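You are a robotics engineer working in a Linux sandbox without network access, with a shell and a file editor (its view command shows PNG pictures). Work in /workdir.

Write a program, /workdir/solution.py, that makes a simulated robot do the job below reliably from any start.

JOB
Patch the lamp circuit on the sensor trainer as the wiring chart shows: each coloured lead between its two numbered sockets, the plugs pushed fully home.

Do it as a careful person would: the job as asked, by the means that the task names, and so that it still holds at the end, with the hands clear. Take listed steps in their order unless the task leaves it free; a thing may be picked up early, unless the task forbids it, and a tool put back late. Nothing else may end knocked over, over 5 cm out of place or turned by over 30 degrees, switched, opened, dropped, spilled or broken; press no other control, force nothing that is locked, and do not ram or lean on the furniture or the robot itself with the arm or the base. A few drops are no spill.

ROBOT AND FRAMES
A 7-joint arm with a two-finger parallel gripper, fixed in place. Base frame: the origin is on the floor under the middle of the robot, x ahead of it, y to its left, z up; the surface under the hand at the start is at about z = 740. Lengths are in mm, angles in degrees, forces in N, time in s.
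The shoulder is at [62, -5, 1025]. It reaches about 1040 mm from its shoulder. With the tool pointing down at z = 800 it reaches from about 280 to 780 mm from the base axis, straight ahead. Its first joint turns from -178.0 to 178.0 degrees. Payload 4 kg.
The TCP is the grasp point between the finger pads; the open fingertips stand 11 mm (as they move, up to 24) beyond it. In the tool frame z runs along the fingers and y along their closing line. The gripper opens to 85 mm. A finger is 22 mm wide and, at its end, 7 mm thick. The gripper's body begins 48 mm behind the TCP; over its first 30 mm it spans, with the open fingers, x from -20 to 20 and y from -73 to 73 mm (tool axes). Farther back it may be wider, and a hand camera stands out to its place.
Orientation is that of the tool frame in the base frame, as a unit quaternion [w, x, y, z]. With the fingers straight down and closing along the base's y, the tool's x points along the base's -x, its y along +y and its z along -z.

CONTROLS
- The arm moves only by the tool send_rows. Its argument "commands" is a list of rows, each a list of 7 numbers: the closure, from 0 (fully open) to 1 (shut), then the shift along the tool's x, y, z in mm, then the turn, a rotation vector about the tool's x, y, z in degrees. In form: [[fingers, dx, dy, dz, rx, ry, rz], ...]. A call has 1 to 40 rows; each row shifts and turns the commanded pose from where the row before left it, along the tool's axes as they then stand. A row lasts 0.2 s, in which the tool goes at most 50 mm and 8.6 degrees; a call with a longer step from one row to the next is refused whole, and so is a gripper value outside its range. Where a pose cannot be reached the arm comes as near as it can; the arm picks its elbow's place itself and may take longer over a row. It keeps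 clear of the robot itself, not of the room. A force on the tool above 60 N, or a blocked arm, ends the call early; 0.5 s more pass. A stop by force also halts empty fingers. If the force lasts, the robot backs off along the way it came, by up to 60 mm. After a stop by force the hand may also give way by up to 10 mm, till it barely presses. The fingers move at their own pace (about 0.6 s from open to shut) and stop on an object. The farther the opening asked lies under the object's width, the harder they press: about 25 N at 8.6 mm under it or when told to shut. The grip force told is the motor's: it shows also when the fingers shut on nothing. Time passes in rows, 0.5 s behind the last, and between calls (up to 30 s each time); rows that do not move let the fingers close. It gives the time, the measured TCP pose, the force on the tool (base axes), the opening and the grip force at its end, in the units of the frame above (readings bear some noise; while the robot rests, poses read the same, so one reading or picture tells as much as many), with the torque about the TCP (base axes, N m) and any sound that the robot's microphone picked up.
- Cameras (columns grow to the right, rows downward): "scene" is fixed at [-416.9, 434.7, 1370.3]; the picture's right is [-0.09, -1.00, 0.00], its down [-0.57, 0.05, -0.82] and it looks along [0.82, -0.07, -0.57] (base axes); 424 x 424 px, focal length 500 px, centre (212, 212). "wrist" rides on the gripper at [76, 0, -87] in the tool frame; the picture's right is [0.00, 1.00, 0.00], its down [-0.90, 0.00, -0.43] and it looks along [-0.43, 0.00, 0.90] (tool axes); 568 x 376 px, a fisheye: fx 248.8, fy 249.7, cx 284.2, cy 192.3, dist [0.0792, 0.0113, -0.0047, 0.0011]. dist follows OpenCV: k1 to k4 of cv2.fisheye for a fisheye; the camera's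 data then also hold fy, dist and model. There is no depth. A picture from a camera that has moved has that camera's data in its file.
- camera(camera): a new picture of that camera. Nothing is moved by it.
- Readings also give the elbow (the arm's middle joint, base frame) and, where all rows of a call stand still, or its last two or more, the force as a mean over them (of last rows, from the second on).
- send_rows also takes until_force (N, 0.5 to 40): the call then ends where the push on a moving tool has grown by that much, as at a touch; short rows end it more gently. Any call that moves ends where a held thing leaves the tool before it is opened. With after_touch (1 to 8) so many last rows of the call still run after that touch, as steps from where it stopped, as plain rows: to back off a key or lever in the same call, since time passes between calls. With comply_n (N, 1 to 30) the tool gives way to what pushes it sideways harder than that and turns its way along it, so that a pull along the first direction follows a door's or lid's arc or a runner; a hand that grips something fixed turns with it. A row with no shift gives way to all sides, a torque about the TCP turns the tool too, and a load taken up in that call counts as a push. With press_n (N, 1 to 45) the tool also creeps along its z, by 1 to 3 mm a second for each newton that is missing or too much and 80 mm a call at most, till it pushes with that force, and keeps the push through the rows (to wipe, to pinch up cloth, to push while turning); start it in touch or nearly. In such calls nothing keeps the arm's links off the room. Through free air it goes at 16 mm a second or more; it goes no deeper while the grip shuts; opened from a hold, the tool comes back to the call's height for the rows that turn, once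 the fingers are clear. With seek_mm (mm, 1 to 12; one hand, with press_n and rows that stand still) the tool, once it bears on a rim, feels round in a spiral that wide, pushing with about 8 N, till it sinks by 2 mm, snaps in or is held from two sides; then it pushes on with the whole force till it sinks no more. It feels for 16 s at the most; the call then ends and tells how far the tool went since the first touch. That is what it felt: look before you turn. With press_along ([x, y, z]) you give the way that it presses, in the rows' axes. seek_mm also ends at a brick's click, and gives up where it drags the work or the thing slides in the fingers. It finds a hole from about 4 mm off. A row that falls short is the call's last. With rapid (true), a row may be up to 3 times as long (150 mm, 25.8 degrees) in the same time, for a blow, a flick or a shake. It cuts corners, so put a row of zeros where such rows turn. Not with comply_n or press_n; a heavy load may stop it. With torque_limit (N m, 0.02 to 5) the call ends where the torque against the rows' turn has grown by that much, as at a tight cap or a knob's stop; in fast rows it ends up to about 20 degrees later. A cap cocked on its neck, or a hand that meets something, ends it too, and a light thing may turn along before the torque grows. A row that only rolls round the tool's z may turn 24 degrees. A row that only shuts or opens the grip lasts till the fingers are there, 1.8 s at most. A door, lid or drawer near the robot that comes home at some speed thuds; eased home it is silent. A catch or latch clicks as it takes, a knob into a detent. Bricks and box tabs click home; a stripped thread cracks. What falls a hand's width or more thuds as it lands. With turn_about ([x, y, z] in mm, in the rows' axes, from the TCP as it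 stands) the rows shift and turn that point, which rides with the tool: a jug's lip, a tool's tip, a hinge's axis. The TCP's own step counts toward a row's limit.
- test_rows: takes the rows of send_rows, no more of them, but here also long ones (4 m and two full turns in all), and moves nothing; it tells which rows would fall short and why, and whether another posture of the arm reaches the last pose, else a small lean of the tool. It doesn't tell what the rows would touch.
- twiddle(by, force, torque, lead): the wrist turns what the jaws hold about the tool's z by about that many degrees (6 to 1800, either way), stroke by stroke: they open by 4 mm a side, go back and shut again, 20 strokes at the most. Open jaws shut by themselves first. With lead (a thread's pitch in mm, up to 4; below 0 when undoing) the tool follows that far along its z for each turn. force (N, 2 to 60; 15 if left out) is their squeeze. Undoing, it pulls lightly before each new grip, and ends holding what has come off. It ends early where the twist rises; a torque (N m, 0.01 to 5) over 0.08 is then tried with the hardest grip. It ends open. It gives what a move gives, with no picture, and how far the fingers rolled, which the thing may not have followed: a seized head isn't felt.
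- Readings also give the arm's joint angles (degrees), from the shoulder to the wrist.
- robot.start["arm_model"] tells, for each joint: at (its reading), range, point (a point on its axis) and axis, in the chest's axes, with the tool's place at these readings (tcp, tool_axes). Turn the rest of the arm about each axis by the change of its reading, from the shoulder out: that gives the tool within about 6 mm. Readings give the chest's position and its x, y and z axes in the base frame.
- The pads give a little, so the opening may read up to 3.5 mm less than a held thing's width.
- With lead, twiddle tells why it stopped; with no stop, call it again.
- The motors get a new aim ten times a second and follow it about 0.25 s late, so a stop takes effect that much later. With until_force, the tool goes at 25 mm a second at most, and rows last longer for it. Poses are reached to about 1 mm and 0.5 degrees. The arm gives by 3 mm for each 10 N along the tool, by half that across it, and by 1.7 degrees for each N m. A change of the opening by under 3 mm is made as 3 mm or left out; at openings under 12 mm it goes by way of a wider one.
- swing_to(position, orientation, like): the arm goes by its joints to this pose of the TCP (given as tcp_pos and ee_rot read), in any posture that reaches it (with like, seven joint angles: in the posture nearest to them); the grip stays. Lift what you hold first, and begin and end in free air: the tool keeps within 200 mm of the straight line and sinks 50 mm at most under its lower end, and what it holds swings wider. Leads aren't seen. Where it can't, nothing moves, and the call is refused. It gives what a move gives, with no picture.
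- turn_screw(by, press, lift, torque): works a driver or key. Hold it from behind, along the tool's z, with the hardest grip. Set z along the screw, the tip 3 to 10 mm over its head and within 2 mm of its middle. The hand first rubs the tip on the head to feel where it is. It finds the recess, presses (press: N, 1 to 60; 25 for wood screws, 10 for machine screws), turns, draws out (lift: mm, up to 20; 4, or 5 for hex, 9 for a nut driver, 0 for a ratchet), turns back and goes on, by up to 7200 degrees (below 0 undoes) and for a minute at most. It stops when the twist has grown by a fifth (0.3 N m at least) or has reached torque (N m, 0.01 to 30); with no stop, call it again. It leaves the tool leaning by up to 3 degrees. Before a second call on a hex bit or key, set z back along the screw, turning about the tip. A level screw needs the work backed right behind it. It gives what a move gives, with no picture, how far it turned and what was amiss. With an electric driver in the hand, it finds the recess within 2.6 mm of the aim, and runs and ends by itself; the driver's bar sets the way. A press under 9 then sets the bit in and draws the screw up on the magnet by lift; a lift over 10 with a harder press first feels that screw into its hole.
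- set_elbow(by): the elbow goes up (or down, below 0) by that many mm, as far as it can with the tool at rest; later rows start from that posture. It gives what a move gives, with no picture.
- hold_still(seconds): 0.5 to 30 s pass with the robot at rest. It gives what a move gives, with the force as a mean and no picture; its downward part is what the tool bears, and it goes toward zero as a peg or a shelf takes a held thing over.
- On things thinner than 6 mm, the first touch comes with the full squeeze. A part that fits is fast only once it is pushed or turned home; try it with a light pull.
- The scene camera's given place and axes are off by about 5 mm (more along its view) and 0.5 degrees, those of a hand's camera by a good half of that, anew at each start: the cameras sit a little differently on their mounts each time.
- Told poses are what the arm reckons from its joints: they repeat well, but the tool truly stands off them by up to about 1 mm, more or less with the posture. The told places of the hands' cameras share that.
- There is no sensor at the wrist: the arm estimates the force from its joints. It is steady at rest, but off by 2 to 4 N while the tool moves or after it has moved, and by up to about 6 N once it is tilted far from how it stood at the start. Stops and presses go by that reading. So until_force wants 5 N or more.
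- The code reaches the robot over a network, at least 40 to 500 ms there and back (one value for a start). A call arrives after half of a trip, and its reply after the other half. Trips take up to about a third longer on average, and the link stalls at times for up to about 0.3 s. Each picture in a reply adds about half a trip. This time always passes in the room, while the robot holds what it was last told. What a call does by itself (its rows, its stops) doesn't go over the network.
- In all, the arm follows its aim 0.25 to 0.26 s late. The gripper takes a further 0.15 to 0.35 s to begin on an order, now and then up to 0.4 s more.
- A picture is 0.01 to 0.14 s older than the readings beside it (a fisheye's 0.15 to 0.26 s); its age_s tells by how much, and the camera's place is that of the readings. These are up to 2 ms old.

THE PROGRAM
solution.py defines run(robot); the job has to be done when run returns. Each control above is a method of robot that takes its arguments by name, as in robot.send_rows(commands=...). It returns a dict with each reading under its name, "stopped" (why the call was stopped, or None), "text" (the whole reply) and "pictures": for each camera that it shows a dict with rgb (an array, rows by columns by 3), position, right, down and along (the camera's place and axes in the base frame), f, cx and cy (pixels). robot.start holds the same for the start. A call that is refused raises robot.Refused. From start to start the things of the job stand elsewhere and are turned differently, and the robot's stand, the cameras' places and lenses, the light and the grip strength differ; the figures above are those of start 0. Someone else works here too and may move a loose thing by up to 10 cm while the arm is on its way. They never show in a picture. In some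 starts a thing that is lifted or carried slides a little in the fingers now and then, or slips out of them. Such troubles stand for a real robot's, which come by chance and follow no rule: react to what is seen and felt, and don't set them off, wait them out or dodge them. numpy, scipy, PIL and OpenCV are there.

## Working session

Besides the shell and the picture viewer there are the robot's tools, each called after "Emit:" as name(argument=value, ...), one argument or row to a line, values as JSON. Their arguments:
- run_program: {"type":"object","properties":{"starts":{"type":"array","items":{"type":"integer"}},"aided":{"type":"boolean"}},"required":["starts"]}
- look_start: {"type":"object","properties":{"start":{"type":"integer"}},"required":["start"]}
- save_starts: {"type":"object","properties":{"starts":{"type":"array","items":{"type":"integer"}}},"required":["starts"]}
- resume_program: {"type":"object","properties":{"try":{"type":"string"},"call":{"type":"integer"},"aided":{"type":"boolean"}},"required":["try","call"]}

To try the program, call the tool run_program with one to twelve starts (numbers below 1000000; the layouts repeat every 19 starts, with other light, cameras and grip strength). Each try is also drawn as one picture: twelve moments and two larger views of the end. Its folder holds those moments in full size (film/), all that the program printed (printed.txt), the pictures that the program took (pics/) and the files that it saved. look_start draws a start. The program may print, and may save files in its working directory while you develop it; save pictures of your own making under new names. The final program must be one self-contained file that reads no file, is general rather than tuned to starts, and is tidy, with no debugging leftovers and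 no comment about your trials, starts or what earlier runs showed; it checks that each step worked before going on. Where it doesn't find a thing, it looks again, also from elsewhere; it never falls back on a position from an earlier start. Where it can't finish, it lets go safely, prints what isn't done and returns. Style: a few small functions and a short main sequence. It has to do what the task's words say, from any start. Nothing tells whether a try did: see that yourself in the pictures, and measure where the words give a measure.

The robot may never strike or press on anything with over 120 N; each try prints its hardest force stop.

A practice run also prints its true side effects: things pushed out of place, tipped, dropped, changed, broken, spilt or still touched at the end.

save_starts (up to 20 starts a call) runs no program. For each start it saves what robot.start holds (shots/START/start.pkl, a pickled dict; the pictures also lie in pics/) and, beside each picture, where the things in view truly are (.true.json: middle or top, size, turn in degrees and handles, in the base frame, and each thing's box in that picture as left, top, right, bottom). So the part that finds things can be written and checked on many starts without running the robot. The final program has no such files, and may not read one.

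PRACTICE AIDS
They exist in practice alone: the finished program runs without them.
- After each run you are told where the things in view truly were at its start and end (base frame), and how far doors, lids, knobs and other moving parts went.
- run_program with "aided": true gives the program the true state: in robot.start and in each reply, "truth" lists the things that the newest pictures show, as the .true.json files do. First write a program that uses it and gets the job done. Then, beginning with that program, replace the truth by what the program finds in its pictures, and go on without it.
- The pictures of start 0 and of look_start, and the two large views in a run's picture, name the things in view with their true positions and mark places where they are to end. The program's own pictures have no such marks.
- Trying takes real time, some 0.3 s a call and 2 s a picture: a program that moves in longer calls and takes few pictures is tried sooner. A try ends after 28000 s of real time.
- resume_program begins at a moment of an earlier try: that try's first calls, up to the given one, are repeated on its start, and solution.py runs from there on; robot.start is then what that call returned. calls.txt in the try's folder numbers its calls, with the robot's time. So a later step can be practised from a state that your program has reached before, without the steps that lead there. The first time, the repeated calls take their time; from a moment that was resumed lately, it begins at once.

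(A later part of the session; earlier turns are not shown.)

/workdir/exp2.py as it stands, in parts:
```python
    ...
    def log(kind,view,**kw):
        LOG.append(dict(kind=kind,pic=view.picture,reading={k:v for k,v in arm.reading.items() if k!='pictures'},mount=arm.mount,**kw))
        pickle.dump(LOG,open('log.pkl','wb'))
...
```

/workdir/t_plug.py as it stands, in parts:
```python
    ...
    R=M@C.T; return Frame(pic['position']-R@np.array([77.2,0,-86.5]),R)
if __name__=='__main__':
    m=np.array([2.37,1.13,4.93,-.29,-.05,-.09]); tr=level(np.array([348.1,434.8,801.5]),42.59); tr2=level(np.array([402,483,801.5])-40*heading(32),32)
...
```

```bash
cd /workdir && cat exp2.py
```

```text
import time, pickle
WIRING={"black":(2,6),"blue":(1,3),"red":(4,8),"green":(5,9),"purple":(7,10)}
def su(k): return (k-5.5)*PITCH
def r1(x): return np.round(x,1).tolist()
LOG=[]
def run(robot):
    t0=time.time(); arm=Arm(robot)
    def log(kind,view,**kw):
        LOG.append(dict(kind=kind,pic=view.picture,reading={k:v for k,v in arm.reading.items() if k!='pictures'},mount=arm.mount,**kw))
        pickle.dump(LOG,open('log.pkl','wb'))
    score,tr=search_trainer(View(robot.start["pictures"]["scene"]),np.array([400,400,802.]),450)
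    pics,frames=[],[]
    for eye,yaw,lean in (((0,20,340),0,30),((-50,40,190),80,0),((50,40,190),-80,0)):
        v=arm.look_from(tr.world(eye),tr.yaw+yaw,lean); f=locate_trainer(v,tr,8); log('cal',v)
        print('cal',None if f is None else (r1(f.origin),r1(f.yaw)),arm.reading['joint angles'])
        if f is not None: tr=f; pics.append(v.picture); frames.append(f)
    arm.mount,tr,err=fit_mount(pics,frames); print('mount',np.round(arm.mount,2),r1(tr.origin),round(tr.yaw,2),err)
    done={}
    def table_of(v,tr):
        h=hand_mask(v,arm.tool,arm.reading['finger_gap'])|silhouette(v,tr,(-191,-1,-62),(191,81,0))|silhouette(v,tr,(-170,40,0),(200,75,22))
        for k in done: h|=silhouette(v,tr,(su(k)-7,-42,-37),(su(k)+7,0,-23))
        return Table(v,tr,h)
    count=0
    for colour,socks in WIRING.items():
      for half in range(2):
        arm.gap=FULL_GAP
        v=arm.look_from(tr.world((0,-60,260)),tr.yaw,5); f=locate_trainer(v,tr); tr=f or tr
        log('survey',v,tr=(tr.origin,tr.yaw),done=dict(done))
        ps=[p for p in table_of(v,tr).plugs(colour) if p.score>.5][:2-half]
        print('\n==',colour,half,'t',arm.reading['time'],round(time.time()-t0),f is not None,r1(tr.origin),round(tr.yaw,2),[(r1(tr.local(p.middle)[:2]),round(wrap(p.yaw-tr.yaw)),round(p.score,2)) for p in ps])
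        if not ps: break
        ps.sort(key=lambda p:tr.local(p.middle)[0])
        if half==0: p,k=(ps[-1],socks[0]) if colour=='purple' else (ps[0],socks[0])
        else: p,k=ps[0],socks[1]
        arm.gap=22
        v=arm.look_from(p.frame.world((0,35,190)),p.yaw); f=fit_trainer(v,tr)
        log('hover',v,tr=(tr.origin,tr.yaw),done=dict(done),colour=colour)
        q=[x for x in table_of(v,tr).plugs(colour) if x.score>.5 and np.linalg.norm(x.middle-p.middle)<25]
        print('hover',None if f is None else (r1(f.origin),round(f.yaw,2)),[(r1(p.frame.local(x.middle)),round(wrap(x.yaw-p.yaw),1),round(x.score,2)) for x in q],arm.reading['joint angles'])
        if not q: continue
        p=q[0]; table=tr.origin[2]-HEIGHT
        along=(-2,-4,-1)[count%3]; lift=(2,3.5,5,3)[count%4]; lean=(0,0,0,4,0,-4,0)[count%7]
        g=p.frame.world((0,along,0)); g[2]=table+FINGERTIP
        arm.move(g+UP*45,p.yaw); arm.move(g+UP*12,p.yaw,stride=15); ok=arm.move(g-UP*4,p.yaw,stride=1.5,until_force=5)
        touch=arm.tool.origin[2]; print('touch',ok,round(touch-g[2],2),r1(p.frame.local(arm.tool.origin)))
        g2=g+UP*lift-heading(p.yaw)*20*np.sin(np.radians(lean))
        arm.move(g2,p.yaw,lean,rest=1); gap=arm.grip(0)
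        tool=arm.tool; mid=tool.local(p.middle); print('grip',gap,'mid',r1(mid),'lean',lean,arm.reading['gripper_force'])
        if not 8<gap<14: arm.grip(22); arm.move(g+UP*100,p.yaw); continue
        arm.move(tool.origin+UP*75,p.yaw,lean,stride=15)
        def tcp_for(tip_local,tip_tool): return tr.world(tip_local)-tool_axes(tr.yaw,lean)@tip_tool
        d=turn([0,lean,0]).T@np.array([1.,0,0]); mid[1]=0; tip=mid+d*31
        zs=SOCKET_HEIGHT-HEIGHT
        arm.move(tcp_for((su(k),-40,zs+50),tip),tr.yaw,lean,stride=20)
        arm.move(tcp_for((su(k),-20,zs),tip),tr.yaw,lean,stride=15,rest=2)
        v=View(arm.picture(),arm.mount); f=fit_trainer(v,tr); tool=arm.tool
        log('hand',v,tr=(tr.origin,tr.yaw),colour=colour,mid=mid,lean=lean,socket=k,touch=touch-g[2])
        own=colour_maps(v.rgb)[colour]; xs=np.arange(-5,30,.1); ys=np.arange(-9,9,.1)
        m=v.plan(own,tool,xs,ys,mid[2]+5); prof=m[(np.abs(ys)>2.8)&(np.abs(ys)<4.3)].mean(0)
        i=np.where(prof>.5)[0]; front=xs[i[-1]]+.4 if len(i) else mid[0]+15
        m=v.plan(own,tool,np.arange(front-4,front-1.5,.1),ys,mid[2]+3).mean(1); y=float(ys@m/(m.sum()+1e-6))
        print('hand',None if f is None else (r1(f.origin-tr.origin),round(f.yaw-tr.yaw,2)),'front',round(front,1),'exp',round(mid[0]+15,1),'y',round(y,2),'gap',arm.reading['finger_gap'])
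        if f is not None: tr=f
        if abs(front-mid[0]-15)<4: tip[0]+=front-mid[0]-15
        if abs(y)<2: tip[1]=y
        def where(): return tr.local(arm.tool.world(tip))-[su(k),0,zs]
        def aim(du,dz,n=-2.5):
            for _ in range(3):
                arm.move(tcp_for((su(k)+du,n,zs+dz),tip),tr.yaw,lean,stride=10,rest=1)
                if np.abs(where()-[du,n,dz]).max()<.3: break
        def push(mm,n): return [np.r_[d*mm,0,0,0]]*n
        if count==0:
            for du,dz in ((0,0),(1,0),(-1,0),(2,0),(-2,0),(3,0),(-3,0),(0,1),(0,-1),(0,2),(0,-2),(0,3),(0,-3),(0,5)):
                aim(du,dz); w0=where(); ok=arm.send(push(.5,15),until_force=5)
                print('poke',du,dz,r1(w0),'->',r1(where()),ok,r1(arm.force@tr.axes))
                arm.send(push(-(where()[1]+3)/2,2))
        aim(0,0); print('aim',r1(where()),r1(arm.force@tr.axes))
        c=where()[1]
        for s in (2.5,2,2,2,2,2,2,1,1,1,1,1,1,1):
            arm.send(push(s/2,2)+push(0,2)); c+=s
            print('  cmd %.1f'%c,r1(where()),'F',r1(arm.force@tr.axes),arm.reading['finger_gap'],[l for l in arm.reading['text'].split('\n') if 'sound' in l or 'hear' in l])
        arm.send(push(-1,1)); arm.grip(20); done[k]=colour
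        arm.move(arm.tool.origin+UP*70,tr.yaw,stride=20)
        if count%3==0:
            v=arm.look_from(tr.world((su(k),-15,110)),tr.yaw); f=fit_trainer(v,tr); log('check',v,tr=(tr.origin,tr.yaw),socket=k,done=dict(done))
            print('check',None if f is None else (r1(tr.local(f.origin)),round(f.yaw-tr.yaw,2)))
        count+=1
    arm.gap=FULL_GAP
    v=arm.look_from(tr.world((0,-60,260)),tr.yaw,5); log('survey',v,tr=(tr.origin,tr.yaw),done=dict(done))
    print('end',time.time()-t0)
```

```bash
cd /workdir && cut -c1-170 runs/004_start9/printed.txt | grep -v "cmd" ; grep -n "snap\|==" runs/004_start9/printed.txt | cut -c1-150
```

```text
cal ([410.4, 389.6, 803.8], 44.8) [35.2, 11.4, -16.1, 105.8, 10.5, 33.6, -12.4]
cal ([409.1, 388.5, 802.3], 44.6) [28.3, 43.5, -32.2, 75.0, 23.3, 68.1, 62.7]
cal ([412.5, 386.9, 802.9], 44.8) [54.7, 39.5, 7.9, 75.9, -5.7, 65.1, -81.6]
mount [-0.2   1.77  0.53  0.03  0.26 -0.08] [410.5, 387.3, 802.9] 44.89 0.28259678553841366

== black 0 t 23.8 94 True [410.5, 387.8, 803.4] 44.93 [([-139.9, -145.1], -1, 0.65), ([-199.9, -140.7], 0, 0.65)]
hover None [([1.3, -0.1, 0.0], np.float64(-5.0), 0.97)] [68.4, 29.3, -14.0, 109.8, 10.1, 42.2, -42.8]
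touch False -1.16 [0.3, -1.8, 17.3]
grip 11.1 mid [1.7, -0.5, 20.5] lean 0 31.7
hand ([-0.0, -0.2, 0.3], np.float64(0.04)) front 16.2 exp 16.7 y -0.34 gap 10.7
poke 0 0 [-0.1, -2.9, 0.5] -> [-0.2, 3.2, -0.3] True [0.6, -4.3, 2.5]
poke 1 0 [1.1, -2.5, 0.1] -> [-0.2, 3.2, -0.3] False [-0.6, -2.8, -0.1]
poke -1 0 [-1.0, -2.8, 0.7] -> [-0.2, 2.7, -0.2] False [1.4, -3.0, 0.2]
poke 2 0 [1.5, -1.7, 0.1] -> [0.6, 0.2, -0.5] False [0.9, -2.9, 0.9]
poke -2 0 [-1.4, -3.5, 0.4] -> [-0.4, 1.9, -0.1] False [3.2, -1.5, 0.3]
poke 3 0 [3.8, -2.5, -0.4] -> [3.3, -0.9, -0.0] False [-0.4, -1.8, 1.0]
poke -3 0 [-2.9, -2.8, 0.1] -> [-2.7, -0.7, 0.5] False [2.1, -1.9, 0.3]
poke 0 1 [-0.0, -2.6, 0.0] -> [-0.3, 3.5, -0.1] False [2.1, -1.8, 1.2]
poke 0 -1 [-0.7, -2.8, -1.7] -> [-0.7, 0.6, -0.8] False [2.2, -0.6, 1.2]
poke 0 2 [0.5, -2.3, 2.1] -> [-0.6, 0.5, 0.4] False [2.1, -2.7, 1.3]
poke 0 -2 [-0.1, -2.7, -1.8] -> [0.1, -0.2, -1.5] False [1.3, -1.7, 0.5]
poke 0 3 [0.0, -3.0, 2.8] -> [0.2, -1.0, 3.2] False [2.1, -2.0, 0.1]
poke 0 -3 [0.2, -2.4, -2.9] -> [0.3, -1.0, -2.6] False [1.2, -2.2, 1.9]
poke 0 5 [-0.2, -2.9, 4.0] -> [-0.1, -1.0, 4.9] False [1.6, -0.6, 1.1]
aim [0.8, -2.8, 1.2] [1.1, 0.1, -0.3]
check None

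== black 1 t 201.0 335 True [410.6, 388.0, 803.2] 44.94 [([-119.3, -49.9], 31, 0.68)]
hover ([410.6, 387.8, 803.3], np.float64(44.89)) [([2.1, -1.5, 0.0], np.float64(-7.5), 0.72)] [47.7, 34.8, -19.5, 100.7, 15.3, 47.0, 1.5]
touch False 2.47 [0.1, -3.4, 21.0]
grip 2.2 mid [3.4, 3.9, 28.4] lean 0 32.5

== blue 0 t 223.0 369 True [410.9, 388.7, 803.3] 44.7 [([-68.8, -98.5], 5, 0.8), ([-15.6, -102.7], 4, 0.79)]
hover None [([1.5, -1.1, 0.0], np.float64(-3.5), 0.99)] [48.1, 28.0, -14.0, 112.5, 10.3, 40.6, -18.6]
touch False 2.33 [-0.3, -3.3, 20.8]
grip 11.1 mid [4.0, -0.3, 22.0] lean 0 31.5
hand ([-0.0, -0.4, 0.3], np.float64(0.03)) front 17.4 exp 19.0 y -0.07 gap 10.7
aim [-0.3, -2.3, 0.5] [1.3, -0.6, 1.3]

== blue 1 t 279.6 457 True [410.7, 388.7, 803.3] 44.63 [([-23.8, -96.1], -48, 0.86)]
hover ([410.8, 388.8, 803.3], np.float64(44.68)) [([0.5, 0.1, 0.0], np.float64(0.0), 0.97)] [55.0, 28.3, -2.4, 110.3, 2.3, 41.3, -61.8]
touch False -1.07 [-0.8, -0.4, 17.4]
grip 10.7 mid [1.7, 0.1, 23.8] lean 0 32.0
hand ([-0.1, -0.4, 0.3], np.float64(0.04)) front 14.1 exp 16.7 y -0.44 gap 11.1
aim [-0.0, -2.4, 0.2] [2.7, -3.8, 2.5]

== red 0 t 334.9 534 True [410.9, 389.0, 803.4] 44.64 [([23.6, -135.9], 12, 0.92), ([82.3, -124.0], 10, 0.79)]
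hover None [([-0.1, -0.2, 0.0], np.float64(-1.0), 0.98)] [31.3, 23.6, -16.5, 121.1, 11.1, 36.5, 0.6]
touch False -1.3 [-0.4, -1.6, 17.2]
grip 11.1 mid [1.5, 0.2, 22.0] lean 4 31.7
hand ([-0.0, -0.7, 0.4], np.float64(0.01)) front 16.0 exp 16.5 y -0.01 gap 10.7
aim [0.2, -2.0, -0.0] [0.0, -0.8, 0.5]
check ([-0.1, 0.1, -0.3], np.float64(0.01))

== red 1 t 394.2 626 True [411.0, 388.8, 803.5] 44.66 [([74.3, -113.0], -59, 0.84)]
hover ([409.9, 389.2, 803.0], np.float64(44.67)) [([0.6, -1.6, 0.0], np.float64(2.0), 0.98)] [42.9, 26.3, -0.3, 114.0, 0.1, 39.6, -57.5]
touch False -1.3 [-0.1, -3.8, 17.2]
grip 11.1 mid [3.9, -0.2, 20.0] lean 0 31.9
hand ([-0.6, -1.1, 0.2], np.float64(0.01)) front 17.8 exp 18.9 y 0.14 gap 11.1
aim [-0.3, -2.6, -0.3] [1.9, -0.9, 2.7]

== green 0 t 452.3 746 True [411.3, 388.9, 803.2] 44.65 [([130.7, -99.9], 20, 0.71), ([183.4, -78.0], 24, 0.69)]
hover None [([-2.4, -0.8, 0.0], np.float64(3.5), 0.99)] [14.2, 29.6, -18.7, 110.7, 13.2, 41.9, 23.8]
touch False -0.95 [0.6, -1.5, 17.6]
grip 11.1 mid [0.5, -0.2, 22.1] lean -4 31.9
hand ([-0.7, -0.8, 0.4], np.float64(0.02)) front 12.7 exp 15.5 y -0.21 gap 11.1
aim [0.3, -2.8, 0.2] [1.5, -0.3, 0.6]

== green 1 t 509.2 845 True [411.0, 389.0, 803.4] 44.67 [([143.1, -87.7], -60, 0.71)]
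hover ([410.1, 388.8, 803.0], np.float64(44.68)) [([-0.6, -0.9, 0.0], np.float64(4.5), 0.98)] [35.5, 29.6, 2.1, 107.7, -1.3, 42.8, -48.8]
touch False -1.08 [-0.6, -2.2, 17.4]
grip 11.1 mid [2.2, -0.1, 23.2] lean 0 31.7
hand ([-0.7, -1.3, 0.6], np.float64(-0.01)) front 14.0 exp 17.2 y -0.13 gap 11.1
aim [0.3, -3.0, 0.4] [1.2, -2.2, -3.3]
check None

== purple 0 t 569.8 964 True [411.6, 389.1, 803.4] 44.85 [([-236.3, -90.5], -2, 0.73), ([-296.3, -90.2], 0, 0.7)]
hover None [([-1.5, -1.0, 0.0], np.float64(1.5), 0.99)] [67.0, 36.5, -18.3, 97.0, 14.4, 48.9, -48.7]
touch False -1.28 [-0.5, -3.3, 17.2]
grip 11.1 mid [4.2, -0.4, 21.2] lean 0 31.5
hand ([-0.4, -1.0, 0.2], np.float64(-0.0)) front 18.3 exp 19.2 y 0.07 gap 10.7
aim [0.1, -2.2, -0.2] [1.5, -2.8, 0.2]

== purple 1 t 626.3 1077 True [411.6, 388.9, 803.3] 44.86 [([-137.3, -130.7], 78, 0.79)]
hover ([411.5, 389.3, 803.5], np.float64(44.64)) [([0.3, -0.3, 0.0], np.float64(-2.5), 0.92)] [36.6, 33.6, -37.2, 110.0, 27.7, 45.4, 33.9]
touch False 2.75 [0.7, -0.5, 21.3]
grip 11.1 mid [1.2, 0.3, 21.3] lean 0 31.7
hand ([-2.3, -6.9, 0.3], np.float64(1.88)) front 12.1 exp 16.2 y 0.11 gap 10.7
aim [0.1, -2.5, -0.8] [0.9, -1.4, 0.8]
end 1235.5339035987854
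6:== black 0 t 23.8 94 True [410.5, 387.8, 803.4] 44.93 [([-139.9, -145.1], -1, 0.65), ([-199.9, -140.7], 0, 0.65)]
42:== black 1 t 201.0 335 True [410.6, 388.0, 803.2] 44.94 [([-119.3, -49.9], 31, 0.68)]
47:== blue 0 t 223.0 369 True [410.9, 388.7, 803.3] 44.7 [([-68.8, -98.5], 5, 0.8), ([-15.6, -102.7], 4, 0.79)]
65:  cmd 18.2 [-0.1, 13.3, -0.2] F [2.7, -10.7, 0.5] 10.7 ['heard: snap']
68:== blue 1 t 279.6 457 True [410.7, 388.7, 803.3] 44.63 [([-23.8, -96.1], -48, 0.86)]
86:  cmd 18.1 [-0.2, 13.1, -0.8] F [1.9, -11.4, 1.6] 10.7 ['heard: snap']
89:== red 0 t 334.9 534 True [410.9, 389.0, 803.4] 44.64 [([23.6, -135.9], 12, 0.92), ([82.3, -124.0], 10, 0.79)]
111:== red 1 t 394.2 626 True [411.0, 388.8, 803.5] 44.66 [([74.3, -113.0], -59, 0.84)]
130:  cmd 18.9 [0.3, 14.2, -0.1] F [3.0, -10.2, 5.0] 10.7 ['heard: snap']
132:== green 0 t 452.3 746 True [411.3, 388.9, 803.2] 44.65 [([130.7, -99.9], 20, 0.71), ([183.4, -78.0], 24, 0.69)]
150:  cmd 17.7 [0.1, 12.9, -0.7] F [2.7, -10.7, 3.2] 10.7 ['heard: snap']
153:== green 1 t 509.2 845 True [411.0, 389.0, 803.4] 44.67 [([143.1, -87.7], -60, 0.71)]
169:  cmd 15.5 [0.3, 12.9, -0.1] F [0.1, -9.3, -0.3] 10.7 ['heard: snap']
175:== purple 0 t 569.8 964 True [411.6, 389.1, 803.4] 44.85 [([-236.3, -90.5], -2, 0.73), ([-296.3, -90.2], 0, 0.7)]
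194:  cmd 19.3 [0.1, 14.2, -0.3] F [1.0, -11.8, 5.3] 10.7 ['heard: snap']
196:== purple 1 t 626.3 1077 True [411.6, 388.9, 803.3] 44.86 [([-137.3, -130.7], 78, 0.79)]
```

View /workdir/runs/004_start9/film.png

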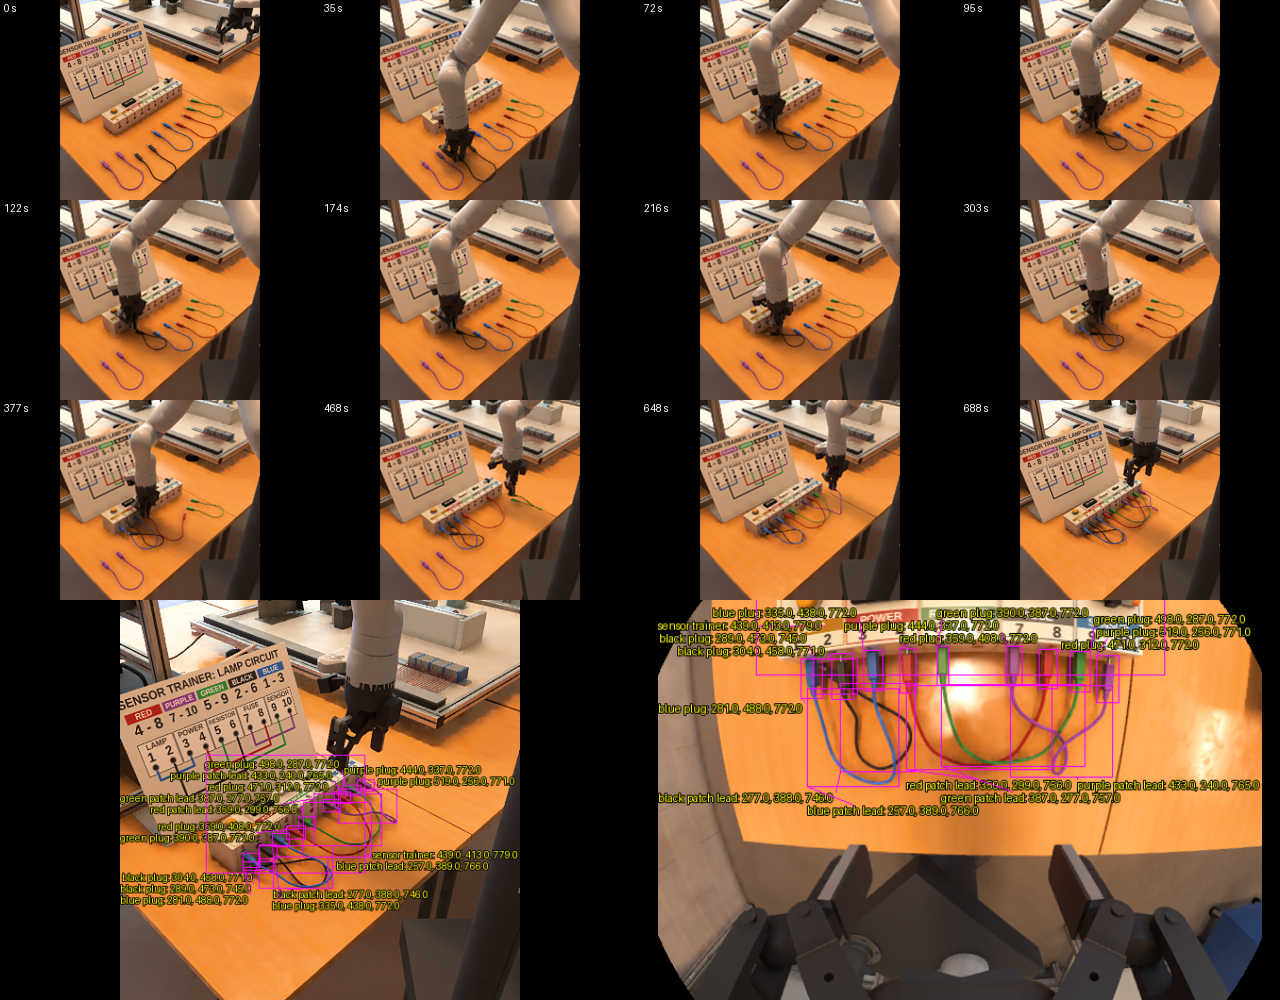

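```bash
cd /workdir && cat > t_prof.py <<'EOF'
import re,sys
for f in sys.argv[1:]:
    print('#####',f)
    line=''
    for l in open(f):
        if l.startswith('=='):
            if line: print(line)
            line=''; print(l.split(' t ')[0], end=' ')
        elif l.startswith('touch') or l.startswith('grip') or l.startswith('hand'):
            print(l.strip().replace('np.float64',''), end=' | ')
        m=re.match(r'\s+cmd (\S+) \[(.*?)\] F \[(.*?)\] (\S+) (.*)',l)
        if m:
            w=[float(x) for x in m[2].split(',')]; F=[float(x) for x in m[3].split(',')]
            line+=('\n   ' if not line else '')+' %.1f:%.0f%s'%(w[1],-F[1],'*' if 'snap' in m[5] else '')
    print(line)
EOF
python3 t_prof.py runs/004_start9/printed.txt runs/004_start2/printed.txt runs/004_start5/printed.txt; grep -h poke runs/004_start2/printed.txt; grep -h "mount\|^cal" runs/004_start[25]/printed.txt
```

```text
##### runs/004_start9/printed.txt
== black 0 touch False -1.16 [0.3, -1.8, 17.3] | grip 11.1 mid [1.7, -0.5, 20.5] lean 0 31.7 | hand ([-0.0, -0.2, 0.3], (0.04)) front 16.2 exp 16.7 y -0.34 gap 10.7 | 
    -0.6:1 1.6:1 2.6:3 4.0:5 6.9:4 8.2:4 8.9:6 8.8:7 9.5:10 9.8:10 10.3:12 10.4:12 10.7:14 10.7:14
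== black 1 touch False 2.47 [0.1, -3.4, 21.0] | grip 2.2 mid [3.4, 3.9, 28.4] lean 0 32.5 | == blue 0 touch False 2.33 [-0.3, -3.3, 20.8] | grip 11.1 mid [4.0, -0.3, 22.0] lean 0 31.5 | hand ([-0.0, -0.4, 0.3], (0.03)) front 17.4 exp 19.0 y -0.07 gap 10.7 | 
    -1.1:1 0.5:3 1.5:4 2.9:6 6.5:4 7.1:7 7.7:9 7.8:10 8.1:11 8.3:12 8.7:13 9.1:15 13.3:11* 13.4:12
== blue 1 touch False -1.07 [-0.8, -0.4, 17.4] | grip 10.7 mid [1.7, 0.1, 23.8] lean 0 32.0 | hand ([-0.1, -0.4, 0.3], (0.04)) front 14.1 exp 16.7 y -0.44 gap 11.1 | 
    -0.9:4 0.7:5 1.8:6 2.6:8 6.5:6 7.3:8 7.7:9 7.7:10 7.9:11 8.2:12 8.9:14 9.3:15 13.1:11* 13.1:14
== red 0 touch False -1.3 [-0.4, -1.6, 17.2] | grip 11.1 mid [1.5, 0.2, 22.0] lean 4 31.7 | hand ([-0.0, -0.7, 0.4], (0.01)) front 16.0 exp 16.5 y -0.01 gap 10.7 | 
    -0.2:2 1.1:2 2.7:4 3.2:6 7.5:3 8.0:5 8.6:7 9.0:8 9.0:9 9.1:10 9.4:11 10.1:14 10.2:13 10.5:15
== red 1 touch False -1.3 [-0.1, -3.8, 17.2] | grip 11.1 mid [3.9, -0.2, 20.0] lean 0 31.9 | hand ([-0.6, -1.1, 0.2], (0.01)) front 17.8 exp 18.9 y 0.14 gap 11.1 | 
    -0.4:2 1.0:2 2.5:5 3.1:7 7.0:4 7.3:6 8.2:8 8.7:10 8.9:10 9.0:12 9.1:12 9.6:14 9.9:14 14.2:10*
== green 0 touch False -0.95 [0.6, -1.5, 17.6] | grip 11.1 mid [0.5, -0.2, 22.1] lean -4 31.9 | hand ([-0.7, -0.8, 0.4], (0.02)) front 12.7 exp 15.5 y -0.21 gap 11.1 | 
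    -0.3:1 0.6:4 1.6:5 2.4:7 5.6:5 6.7:8 7.3:10 7.6:11 8.1:12 8.2:13 8.6:15 8.8:16 12.9:11* 12.8:13
== green 1 touch False -1.08 [-0.6, -2.2, 17.4] | grip 11.1 mid [2.2, -0.1, 23.2] lean 0 31.7 | hand ([-0.7, -1.3, 0.6], (-0.01)) front 14.0 exp 17.2 y -0.13 gap 11.1 | 
    -2.8:7 -0.1:5 1.2:8 4.8:5 5.9:7 6.8:10 7.2:12 7.5:13 7.9:14 8.1:16 12.9:9* 13.0:10 13.1:12 13.0:13
== purple 0 touch False -1.28 [-0.5, -3.3, 17.2] | grip 11.1 mid [4.2, -0.4, 21.2] lean 0 31.5 | hand ([-0.4, -1.0, 0.2], (-0.0)) front 18.3 exp 19.2 y 0.07 gap 10.7 | 
    -0.1:2 1.7:3 2.6:5 3.4:8 7.5:5 8.1:7 8.5:9 8.8:10 9.0:11 9.3:12 9.6:13 10.0:15 10.4:16 14.2:12*
== purple 1 touch False 2.75 [0.7, -0.5, 21.3] | grip 11.1 mid [1.2, 0.3, 21.3] lean 0 31.7 | hand ([-2.3, -6.9, 0.3], (1.88)) front 12.1 exp 16.2 y 0.11 gap 10.7 | 
    0.2:2 1.6:2 1.9:6 1.8:9 1.9:12 1.9:16 2.5:18 9.9:6 9.8:6 9.9:8 10.6:9 10.6:9 10.7:11 12.9:10
##### runs/004_start2/printed.txt
== black 0 touch False -1.18 [0.2, -1.6, 17.3] | grip 10.8 mid [2.1, 0.2, 20.3] lean 0 36.0 | hand ([-0.9, -0.8, 0.4], (0.03)) front 17.3 exp 17.1 y 0.41 gap 10.8 | 
    -0.3:1 1.8:1 2.8:2 4.7:4 5.3:6 9.0:3 9.6:6 10.1:8 10.4:9 10.7:10 10.9:11 11.5:11 11.6:13 11.9:14
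== black 1 touch False -0.6 [0.7, -3.9, 17.9] | grip 11.2 mid [3.4, 0.5, 22.1] lean 0 36.1 | hand ([-0.8, -0.9, 0.8], (-0.03)) front 18.4 exp 18.4 y 0.66 gap 10.8 | 
    -0.3:1 1.9:1 3.0:4 4.1:6 4.7:7 8.6:5 9.3:8 9.7:9 9.8:9 10.2:11 10.5:11 10.9:13 11.2:15 15.0:9*
== blue 0 touch False -0.82 [0.3, -1.0, 17.7] | grip 11.2 mid [1.6, 0.3, 23.5] lean 0 36.0 | hand ([-0.5, -0.6, 0.2], (0.07)) front 14.5 exp 16.6 y 0.37 gap 10.8 | 
    0.5:0 1.5:2 2.7:4 6.1:1 7.6:6 8.0:7 8.5:10 8.9:12 9.1:12 9.7:14 9.9:14 13.9:10* 13.9:10 13.9:13
== blue 1 touch False 2.72 [-1.1, -1.9, 21.2] | grip 11.2 mid [1.2, -0.6, 22.2] lean 4 35.9 | hand ([-0.7, -0.7, 0.5], (-0.02)) front 13.1 exp 16.2 y 0.43 gap 11.2 | 
    -1.5:4 1.1:3 1.2:5 3.4:7 6.7:4 7.2:6 8.3:9 8.7:11 8.8:12 9.1:13 9.2:14 13.7:9* 13.7:9 13.8:12
== red 0 touch False -0.27 [0.4, -3.9, 18.2] | grip 11.2 mid [3.4, -0.3, 20.6] lean 0 35.4 | hand ([-0.7, -1.1, 0.6], (0.0)) front 16.4 exp 18.4 y 0.62 gap 11.2 | 
    -0.6:0 0.9:1 2.3:4 3.2:5 7.2:4 7.4:7 8.2:9 8.5:11 8.9:12 9.5:13 9.9:14 10.1:15 14.1:11* 14.1:10
== red 1 touch False -0.88 [0.6, -0.5, 17.6] | grip 11.2 mid [1.1, -0.0, 21.9] lean -4 35.8 | hand ([-0.6, -1.1, 0.4], (-0.03)) front 15.2 exp 16.1 y 0.46 gap 11.2 | 
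    -0.1:1 1.8:2 2.5:4 3.9:6 7.4:4 7.9:5 8.5:7 9.0:10 9.0:10 9.3:12 9.7:12 9.9:14 10.3:15 14.7:9*
== green 0 touch True -1.11 [0.3, -1.2, 17.4] | grip 10.8 mid [2.4, 0.5, 21.6] lean 0 35.9 | hand ([-0.9, -0.8, 0.4], (0.04)) front 15.0 exp 17.4 y 0.68 gap 10.8 | 
    -0.3:1 1.1:4 2.0:5 2.8:7 6.4:4 7.2:8 7.9:10 8.2:12 8.5:13 8.6:14 12.7:9* 12.7:9 12.7:11 12.8:14
== green 1 touch False -0.92 [-0.3, -3.2, 17.6] | grip 11.2 mid [4.6, -0.5, 21.2] lean 0 35.6 | hand ([-0.3, -1.5, -0.1], (-0.02)) front 18.9 exp 19.6 y 0.92 gap 11.2 | 
    -0.3:0 1.3:2 2.2:4 3.0:6 6.8:3 8.0:7 8.6:10 8.7:10 8.9:11 9.2:13 9.4:14 14.1:7* 14.1:9 14.2:9
== purple 0 touch False 16.32 [0.3, -0.6, 34.8] | grip 11.2 mid [2.8, 1.7, 23.9] lean 0 35.7 | hand ([-0.8, -1.3, 0.2], (-0.05)) front 15.7 exp 17.8 y 0.53 gap 10.8 | 
    -0.8:2 1.4:3 2.1:4 3.3:7 6.8:4 7.2:8 8.0:10 8.4:10 8.8:12 9.2:14 9.4:15 13.6:10* 13.6:10 13.7:12
== purple 1 touch True -0.88 [0.6, -1.4, 17.6] | grip 11.2 mid [3.0, 0.6, 19.8] lean 0 35.8 | hand ([-1.3, -0.7, -0.2], (-0.03)) front 14.2 exp 18.0 y 0.22 gap 10.8 | 
    -2.6:7 -2.5:11 -2.7:13 -1.0:15 1.1:14 2.9:14 4.7:14 5.5:14 7.2:14 8.0:14 9.3:13 9.3:12 10.9:13 12.8:13
##### runs/004_start5/printed.txt
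== black 0 touch False -1.49 [0.6, -1.5, 17.0] | grip 11.2 mid [2.2, 0.7, 20.3] lean 0 27.5 | hand ([0.3, -1.1, 0.5], (0.06)) front 16.1 exp 17.2 y 1.16 gap 10.9 | 
    -0.0:1 1.8:4 3.2:6 3.7:7 7.3:5 8.2:7 8.8:9 9.6:11 9.7:11 10.0:13 10.4:15 10.4:15 14.6:10* 14.6:12
== black 1 touch False 1.94 [-0.1, -2.5, 20.4] | grip 11.2 mid [4.9, 0.5, 21.5] lean 0 27.7 | hand None front 7.1 exp 19.9 y -0.1 gap 2.9 | 
    -0.0:18 1.5:19 3.5:18 5.6:19 6.7:20 8.0:21 9.6:21 11.1:22 12.3:21 13.3:21 13.6:22 15.0:22 15.3:21 16.7:20
== blue 0 touch True -1.66 [0.1, -1.1, 16.8] | grip 11.2 mid [1.2, -0.4, 22.3] lean 0 27.6 | hand None front 14.8 exp 16.2 y 1.2 gap 10.9 | 
    -0.3:1 1.6:1 3.5:2 5.4:1 7.9:2 9.8:1 12.0:1 12.8:1 13.8:1 14.9:1 15.9:2 17.0:1 17.9:1 19.1:1
== blue 1 touch False -1.46 [-0.0, -2.6, 17.0] | grip 11.2 mid [2.2, -0.0, 21.4] lean 4 28.0 | hand None front 16.0 exp 17.2 y 1.11 gap 11.2 | 
    -0.3:20 0.9:22 3.7:21 6.2:20 8.2:20 10.4:19 12.5:20 13.1:21 13.7:22 15.3:22 17.2:20 18.3:20 19.0:20 19.8:20
== red 0 touch False -1.66 [0.4, -4.0, 16.8] | grip 10.9 mid [4.2, -0.1, 19.9] lean 0 28.0 | hand None front 9.5 exp 19.2 y -0.74 gap 10.9 | 
    -0.8:7 1.0:9 2.6:8 4.1:10 6.6:7 8.7:9 11.1:9 11.6:10 12.8:10 13.2:11 15.0:9 15.0:10 15.9:10 17.2:11
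== red 1 touch True -1.86 [-0.4, -0.7, 16.6] | grip 11.2 mid [1.2, -0.3, 20.9] lean -4 27.8 | hand None front 13.0 exp 16.2 y 1.67 gap 11.2 | 
    0.2:2 1.9:2 4.5:1 6.1:1 8.5:2 10.4:2 12.8:1 12.8:1 13.6:1 15.1:2 16.2:2 17.2:1 18.6:2 19.3:1
== green 0 touch True -1.66 [0.4, -2.1, 16.8] | grip 10.9 mid [2.4, -0.1, 20.9] lean 0 27.3 | hand None front 15.2 exp 17.4 y 0.78 gap 10.9 | 
    -0.3:0 1.3:0 1.4:5 2.2:8 4.4:8 6.1:9 8.7:9 9.6:7 10.1:8 10.8:8 11.4:8 13.2:7 14.2:8 15.0:9
== green 1 touch False -1.56 [-0.1, -4.1, 16.9] | grip 10.9 mid [4.4, 0.1, 20.9] lean 0 27.6 | hand None front 17.7 exp 19.4 y 1.34 gap 11.2 | 
    -0.9:1 1.2:1 3.5:2 5.1:-0 6.7:-1 8.9:0 11.3:2 12.5:0 13.4:1 14.3:1 16.1:0 16.8:1 16.8:1 18.2:0
== purple 0 touch False -1.76 [-0.6, -1.1, 16.7] | grip 11.2 mid [1.4, -0.1, 20.8] lean 0 27.1 | hand None front 15.5 exp 16.4 y 1.49 gap 11.2 | 
    -0.2:-0 1.5:1 4.4:1 5.3:1 8.0:1 9.7:0 11.7:-0 12.6:1 14.0:2 15.0:2 16.0:2 17.2:1 17.9:-0 18.9:-0
== purple 1 touch False 1.74 [0.7, -1.3, 20.2] | grip 11.2 mid [1.7, 0.9, 21.6] lean 0 27.9 | hand None front 16.9 exp 16.7 y 1.09 gap 11.2 | 
    -0.3:2 1.4:1 4.0:2 5.2:2 7.6:0 9.3:0 11.8:-0 12.7:0 14.2:0 15.1:1 16.0:1 17.0:1 17.9:1 18.9:0
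poke 0 0 [-0.8, -2.6, 0.2] -> [-0.1, 3.7, -0.3] True [0.9, -3.9, 0.4]
poke 1 0 [1.1, -2.5, 0.4] -> [-0.1, 4.3, -0.2] True [-0.4, -4.4, 0.9]
poke -1 0 [-1.3, -2.3, 0.3] -> [-0.1, 4.1, -0.1] True [2.1, -4.8, 1.7]
poke 2 0 [2.0, -2.2, -0.2] -> [2.3, -0.1, -1.1] False [0.6, -2.5, 0.0]
poke -2 0 [-1.3, -2.1, 0.4] -> [-0.2, 3.5, 0.0] True [2.6, -4.3, 1.2]
poke 3 0 [3.0, -2.1, 0.4] -> [3.0, -0.3, -0.1] False [1.4, -1.9, -0.8]
poke -3 0 [-2.4, -2.9, 0.2] -> [-2.3, 0.0, -0.6] False [1.9, -1.3, -1.1]
poke 0 1 [-0.2, -2.0, 0.9] -> [-0.1, 2.5, -0.1] False [0.6, -1.3, -2.4]
poke 0 -1 [0.2, -2.7, -0.9] -> [0.1, 3.9, -0.8] True [-0.6, -2.8, 0.3]
poke 0 2 [0.0, -2.7, 1.7] -> [-0.1, 3.0, -0.2] True [1.0, -3.3, -3.4]
poke 0 -2 [0.1, -2.3, -1.7] -> [-0.4, 0.5, -1.8] False [0.9, -1.7, -0.8]
poke 0 3 [-0.5, -2.6, 3.2] -> [0.1, -0.3, 2.8] False [1.0, -1.3, -0.5]
poke 0 -3 [0.4, -2.9, -2.2] -> [0.0, 0.2, -2.3] False [0.1, -0.9, -0.5]
poke 0 5 [0.3, -3.3, 5.1] -> [0.2, -0.3, 5.0] False [1.3, -1.7, 0.9]
cal ([576.4, 344.3, 805.8], 40.7) [32.1, 26.1, 4.3, 83.6, -13.1, 41.5, 21.0]
cal ([575.2, 344.7, 804.7], 40.5) [29.4, 54.2, -6.6, 45.8, 5.3, 80.1, 86.5]
cal ([578.6, 343.1, 805.1], 40.7) [45.1, 54.0, 24.8, 48.4, -19.9, 80.9, -66.2]
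mount [0.7  0.91 2.49 0.06 0.01 0.13] [576.5, 343.6, 802.9] 40.49 0.24797210369864076
cal ([452.3, 509.3, 806.3], 43.9) [75.7, 29.3, 35.4, 83.0, -19.5, 42.9, 4.4]
cal ([454.7, 507.7, 806.3], 43.5) [53.5, 57.7, 12.5, 38.1, -10.7, 85.3, 78.3]
cal ([456.7, 511.4, 807.0], 43.8) [64.2, 60.3, 38.4, 37.7, -32.7, 88.2, -78.5]
mount [ 1.33 -0.92  1.94  0.25  0.18  0.12] [455.8, 509.3, 803.7] 43.69 0.2609625563789735
```

```bash
cd /workdir && cat > t_log.py <<'EOF'
import pickle,sys,numpy as np,cv2
from PIL import Image
def load(run): return pickle.load(open(f'/workdir/runs/{run}/log.pkl','rb'))
def sheet(ims,cols,out,scale=1):
    ims=[cv2.resize(i,None,fx=scale,fy=scale,interpolation=cv2.INTER_CUBIC) for i in ims]
    h=max(i.shape[0] for i in ims); w=max(i.shape[1] for i in ims)
    rows=(len(ims)+cols-1)//cols; S=np.zeros((rows*h,cols*w,3),np.uint8)
    for k,i in enumerate(ims): S[k//cols*h:k//cols*h+i.shape[0],k%cols*w:k%cols*w+i.shape[1]]=i
    Image.fromarray(S).save(out)
def lab(im,t):
    im=np.ascontiguousarray(im).copy(); cv2.putText(im,t,(4,14),cv2.FONT_HERSHEY_SIMPLEX,.5,(0,0,0),3); cv2.putText(im,t,(4,14),cv2.FONT_HERSHEY_SIMPLEX,.5,(255,255,0),1); return im
if __name__=='__main__':
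    L=load(sys.argv[1])
    if len(sys.argv)==2: print([(i,e['kind']) for i,e in enumerate(L)])
    else: sheet([lab(L[int(i)]['pic']['rgb'],f"{i} {L[int(i)]['kind']}") for i in sys.argv[4:]],int(sys.argv[2]),'v/s.png',float(sys.argv[3]))
EOF
python3 t_log.py 004_start5; python3 t_log.py 004_start5 2 1.2 3 6 7 8 9 10; grep -n -i "force\|stop" runs/004_start5/calls.txt | cut -c1-200 | head -20
```

```text
[(0, 'cal'), (1, 'cal'), (2, 'cal'), (3, 'survey'), (4, 'hover'), (5, 'hand'), (6, 'check'), (7, 'survey'), (8, 'hover'), (9, 'hand'), (10, 'survey'), (11, 'hover'), (12, 'hand'), (13, 'survey'), (14, 'hover'), (15, 'hand'), (16, 'check'), (17, 'survey'), (18, 'hover'), (19, 'hand'), (20, 'survey'), (21, 'hover'), (22, 'hand'), (23, 'survey'), (24, 'hover'), (25, 'hand'), (26, 'check'), (27, 'survey'), (28, 'hover'), (29, 'hand'), (30, 'survey'), (31, 'hover'), (32, 'hand'), (33, 'survey'), (34, 'hover'), (35, 'hand'), (36, 'check'), (37, 'survey')]
```

View /workdir/v/s.png

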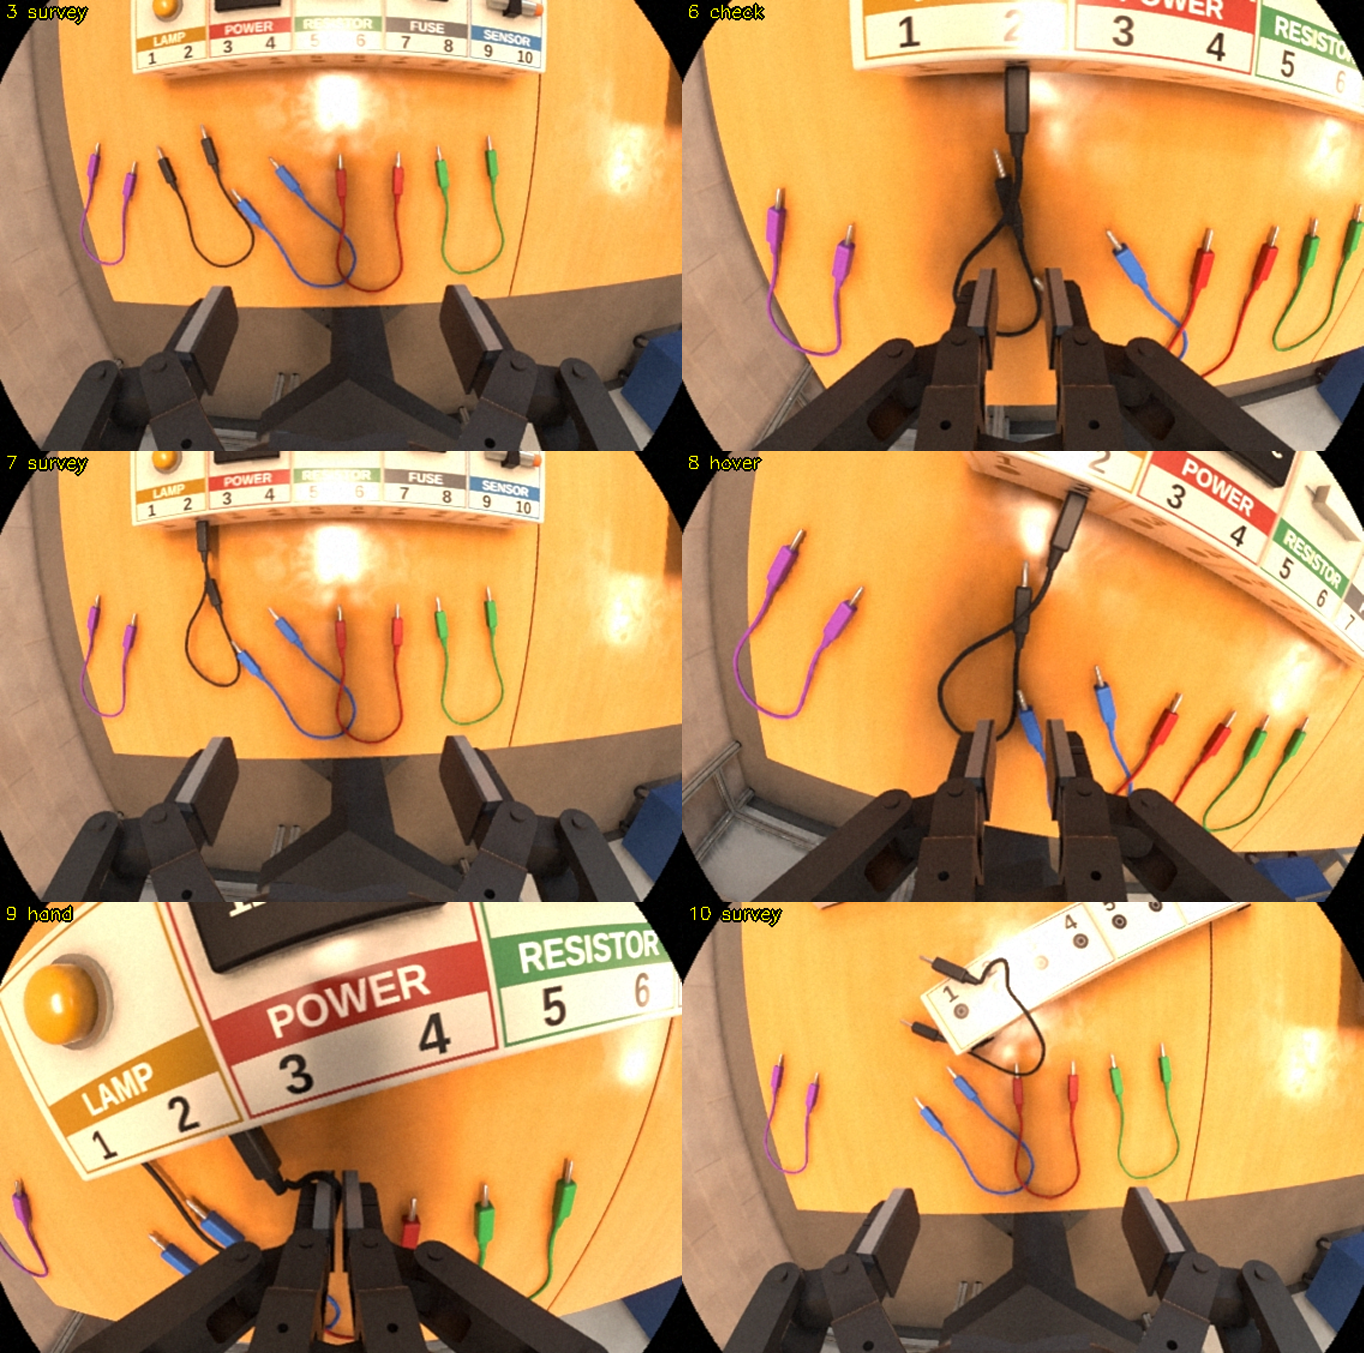

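```bash
cd /workdir && python3 t_log.py 004_start9; python3 t_log.py 004_start2;  python3 t_log.py 004_start9 2 1.2 7 8 32 33 34 35; cp v/s.png v/s1.png; python3 t_log.py 004_start2 2 1.2 30 31 33 34 35 37
```

```text
[(0, 'cal'), (1, 'cal'), (2, 'cal'), (3, 'survey'), (4, 'hover'), (5, 'hand'), (6, 'check'), (7, 'survey'), (8, 'hover'), (9, 'survey'), (10, 'hover'), (11, 'hand'), (12, 'survey'), (13, 'hover'), (14, 'hand'), (15, 'survey'), (16, 'hover'), (17, 'hand'), (18, 'check'), (19, 'survey'), (20, 'hover'), (21, 'hand'), (22, 'survey'), (23, 'hover'), (24, 'hand'), (25, 'survey'), (26, 'hover'), (27, 'hand'), (28, 'check'), (29, 'survey'), (30, 'hover'), (31, 'hand'), (32, 'survey'), (33, 'hover'), (34, 'hand'), (35, 'survey')]
[(0, 'cal'), (1, 'cal'), (2, 'cal'), (3, 'survey'), (4, 'hover'), (5, 'hand'), (6, 'check'), (7, 'survey'), (8, 'hover'), (9, 'hand'), (10, 'survey'), (11, 'hover'), (12, 'hand'), (13, 'survey'), (14, 'hover'), (15, 'hand'), (16, 'check'), (17, 'survey'), (18, 'hover'), (19, 'hand'), (20, 'survey'), (21, 'hover'), (22, 'hand'), (23, 'survey'), (24, 'hover'), (25, 'hand'), (26, 'check'), (27, 'survey'), (28, 'hover'), (29, 'hand'), (30, 'survey'), (31, 'hover'), (32, 'hand'), (33, 'survey'), (34, 'hover'), (35, 'hand'), (36, 'check'), (37, 'survey')]
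```

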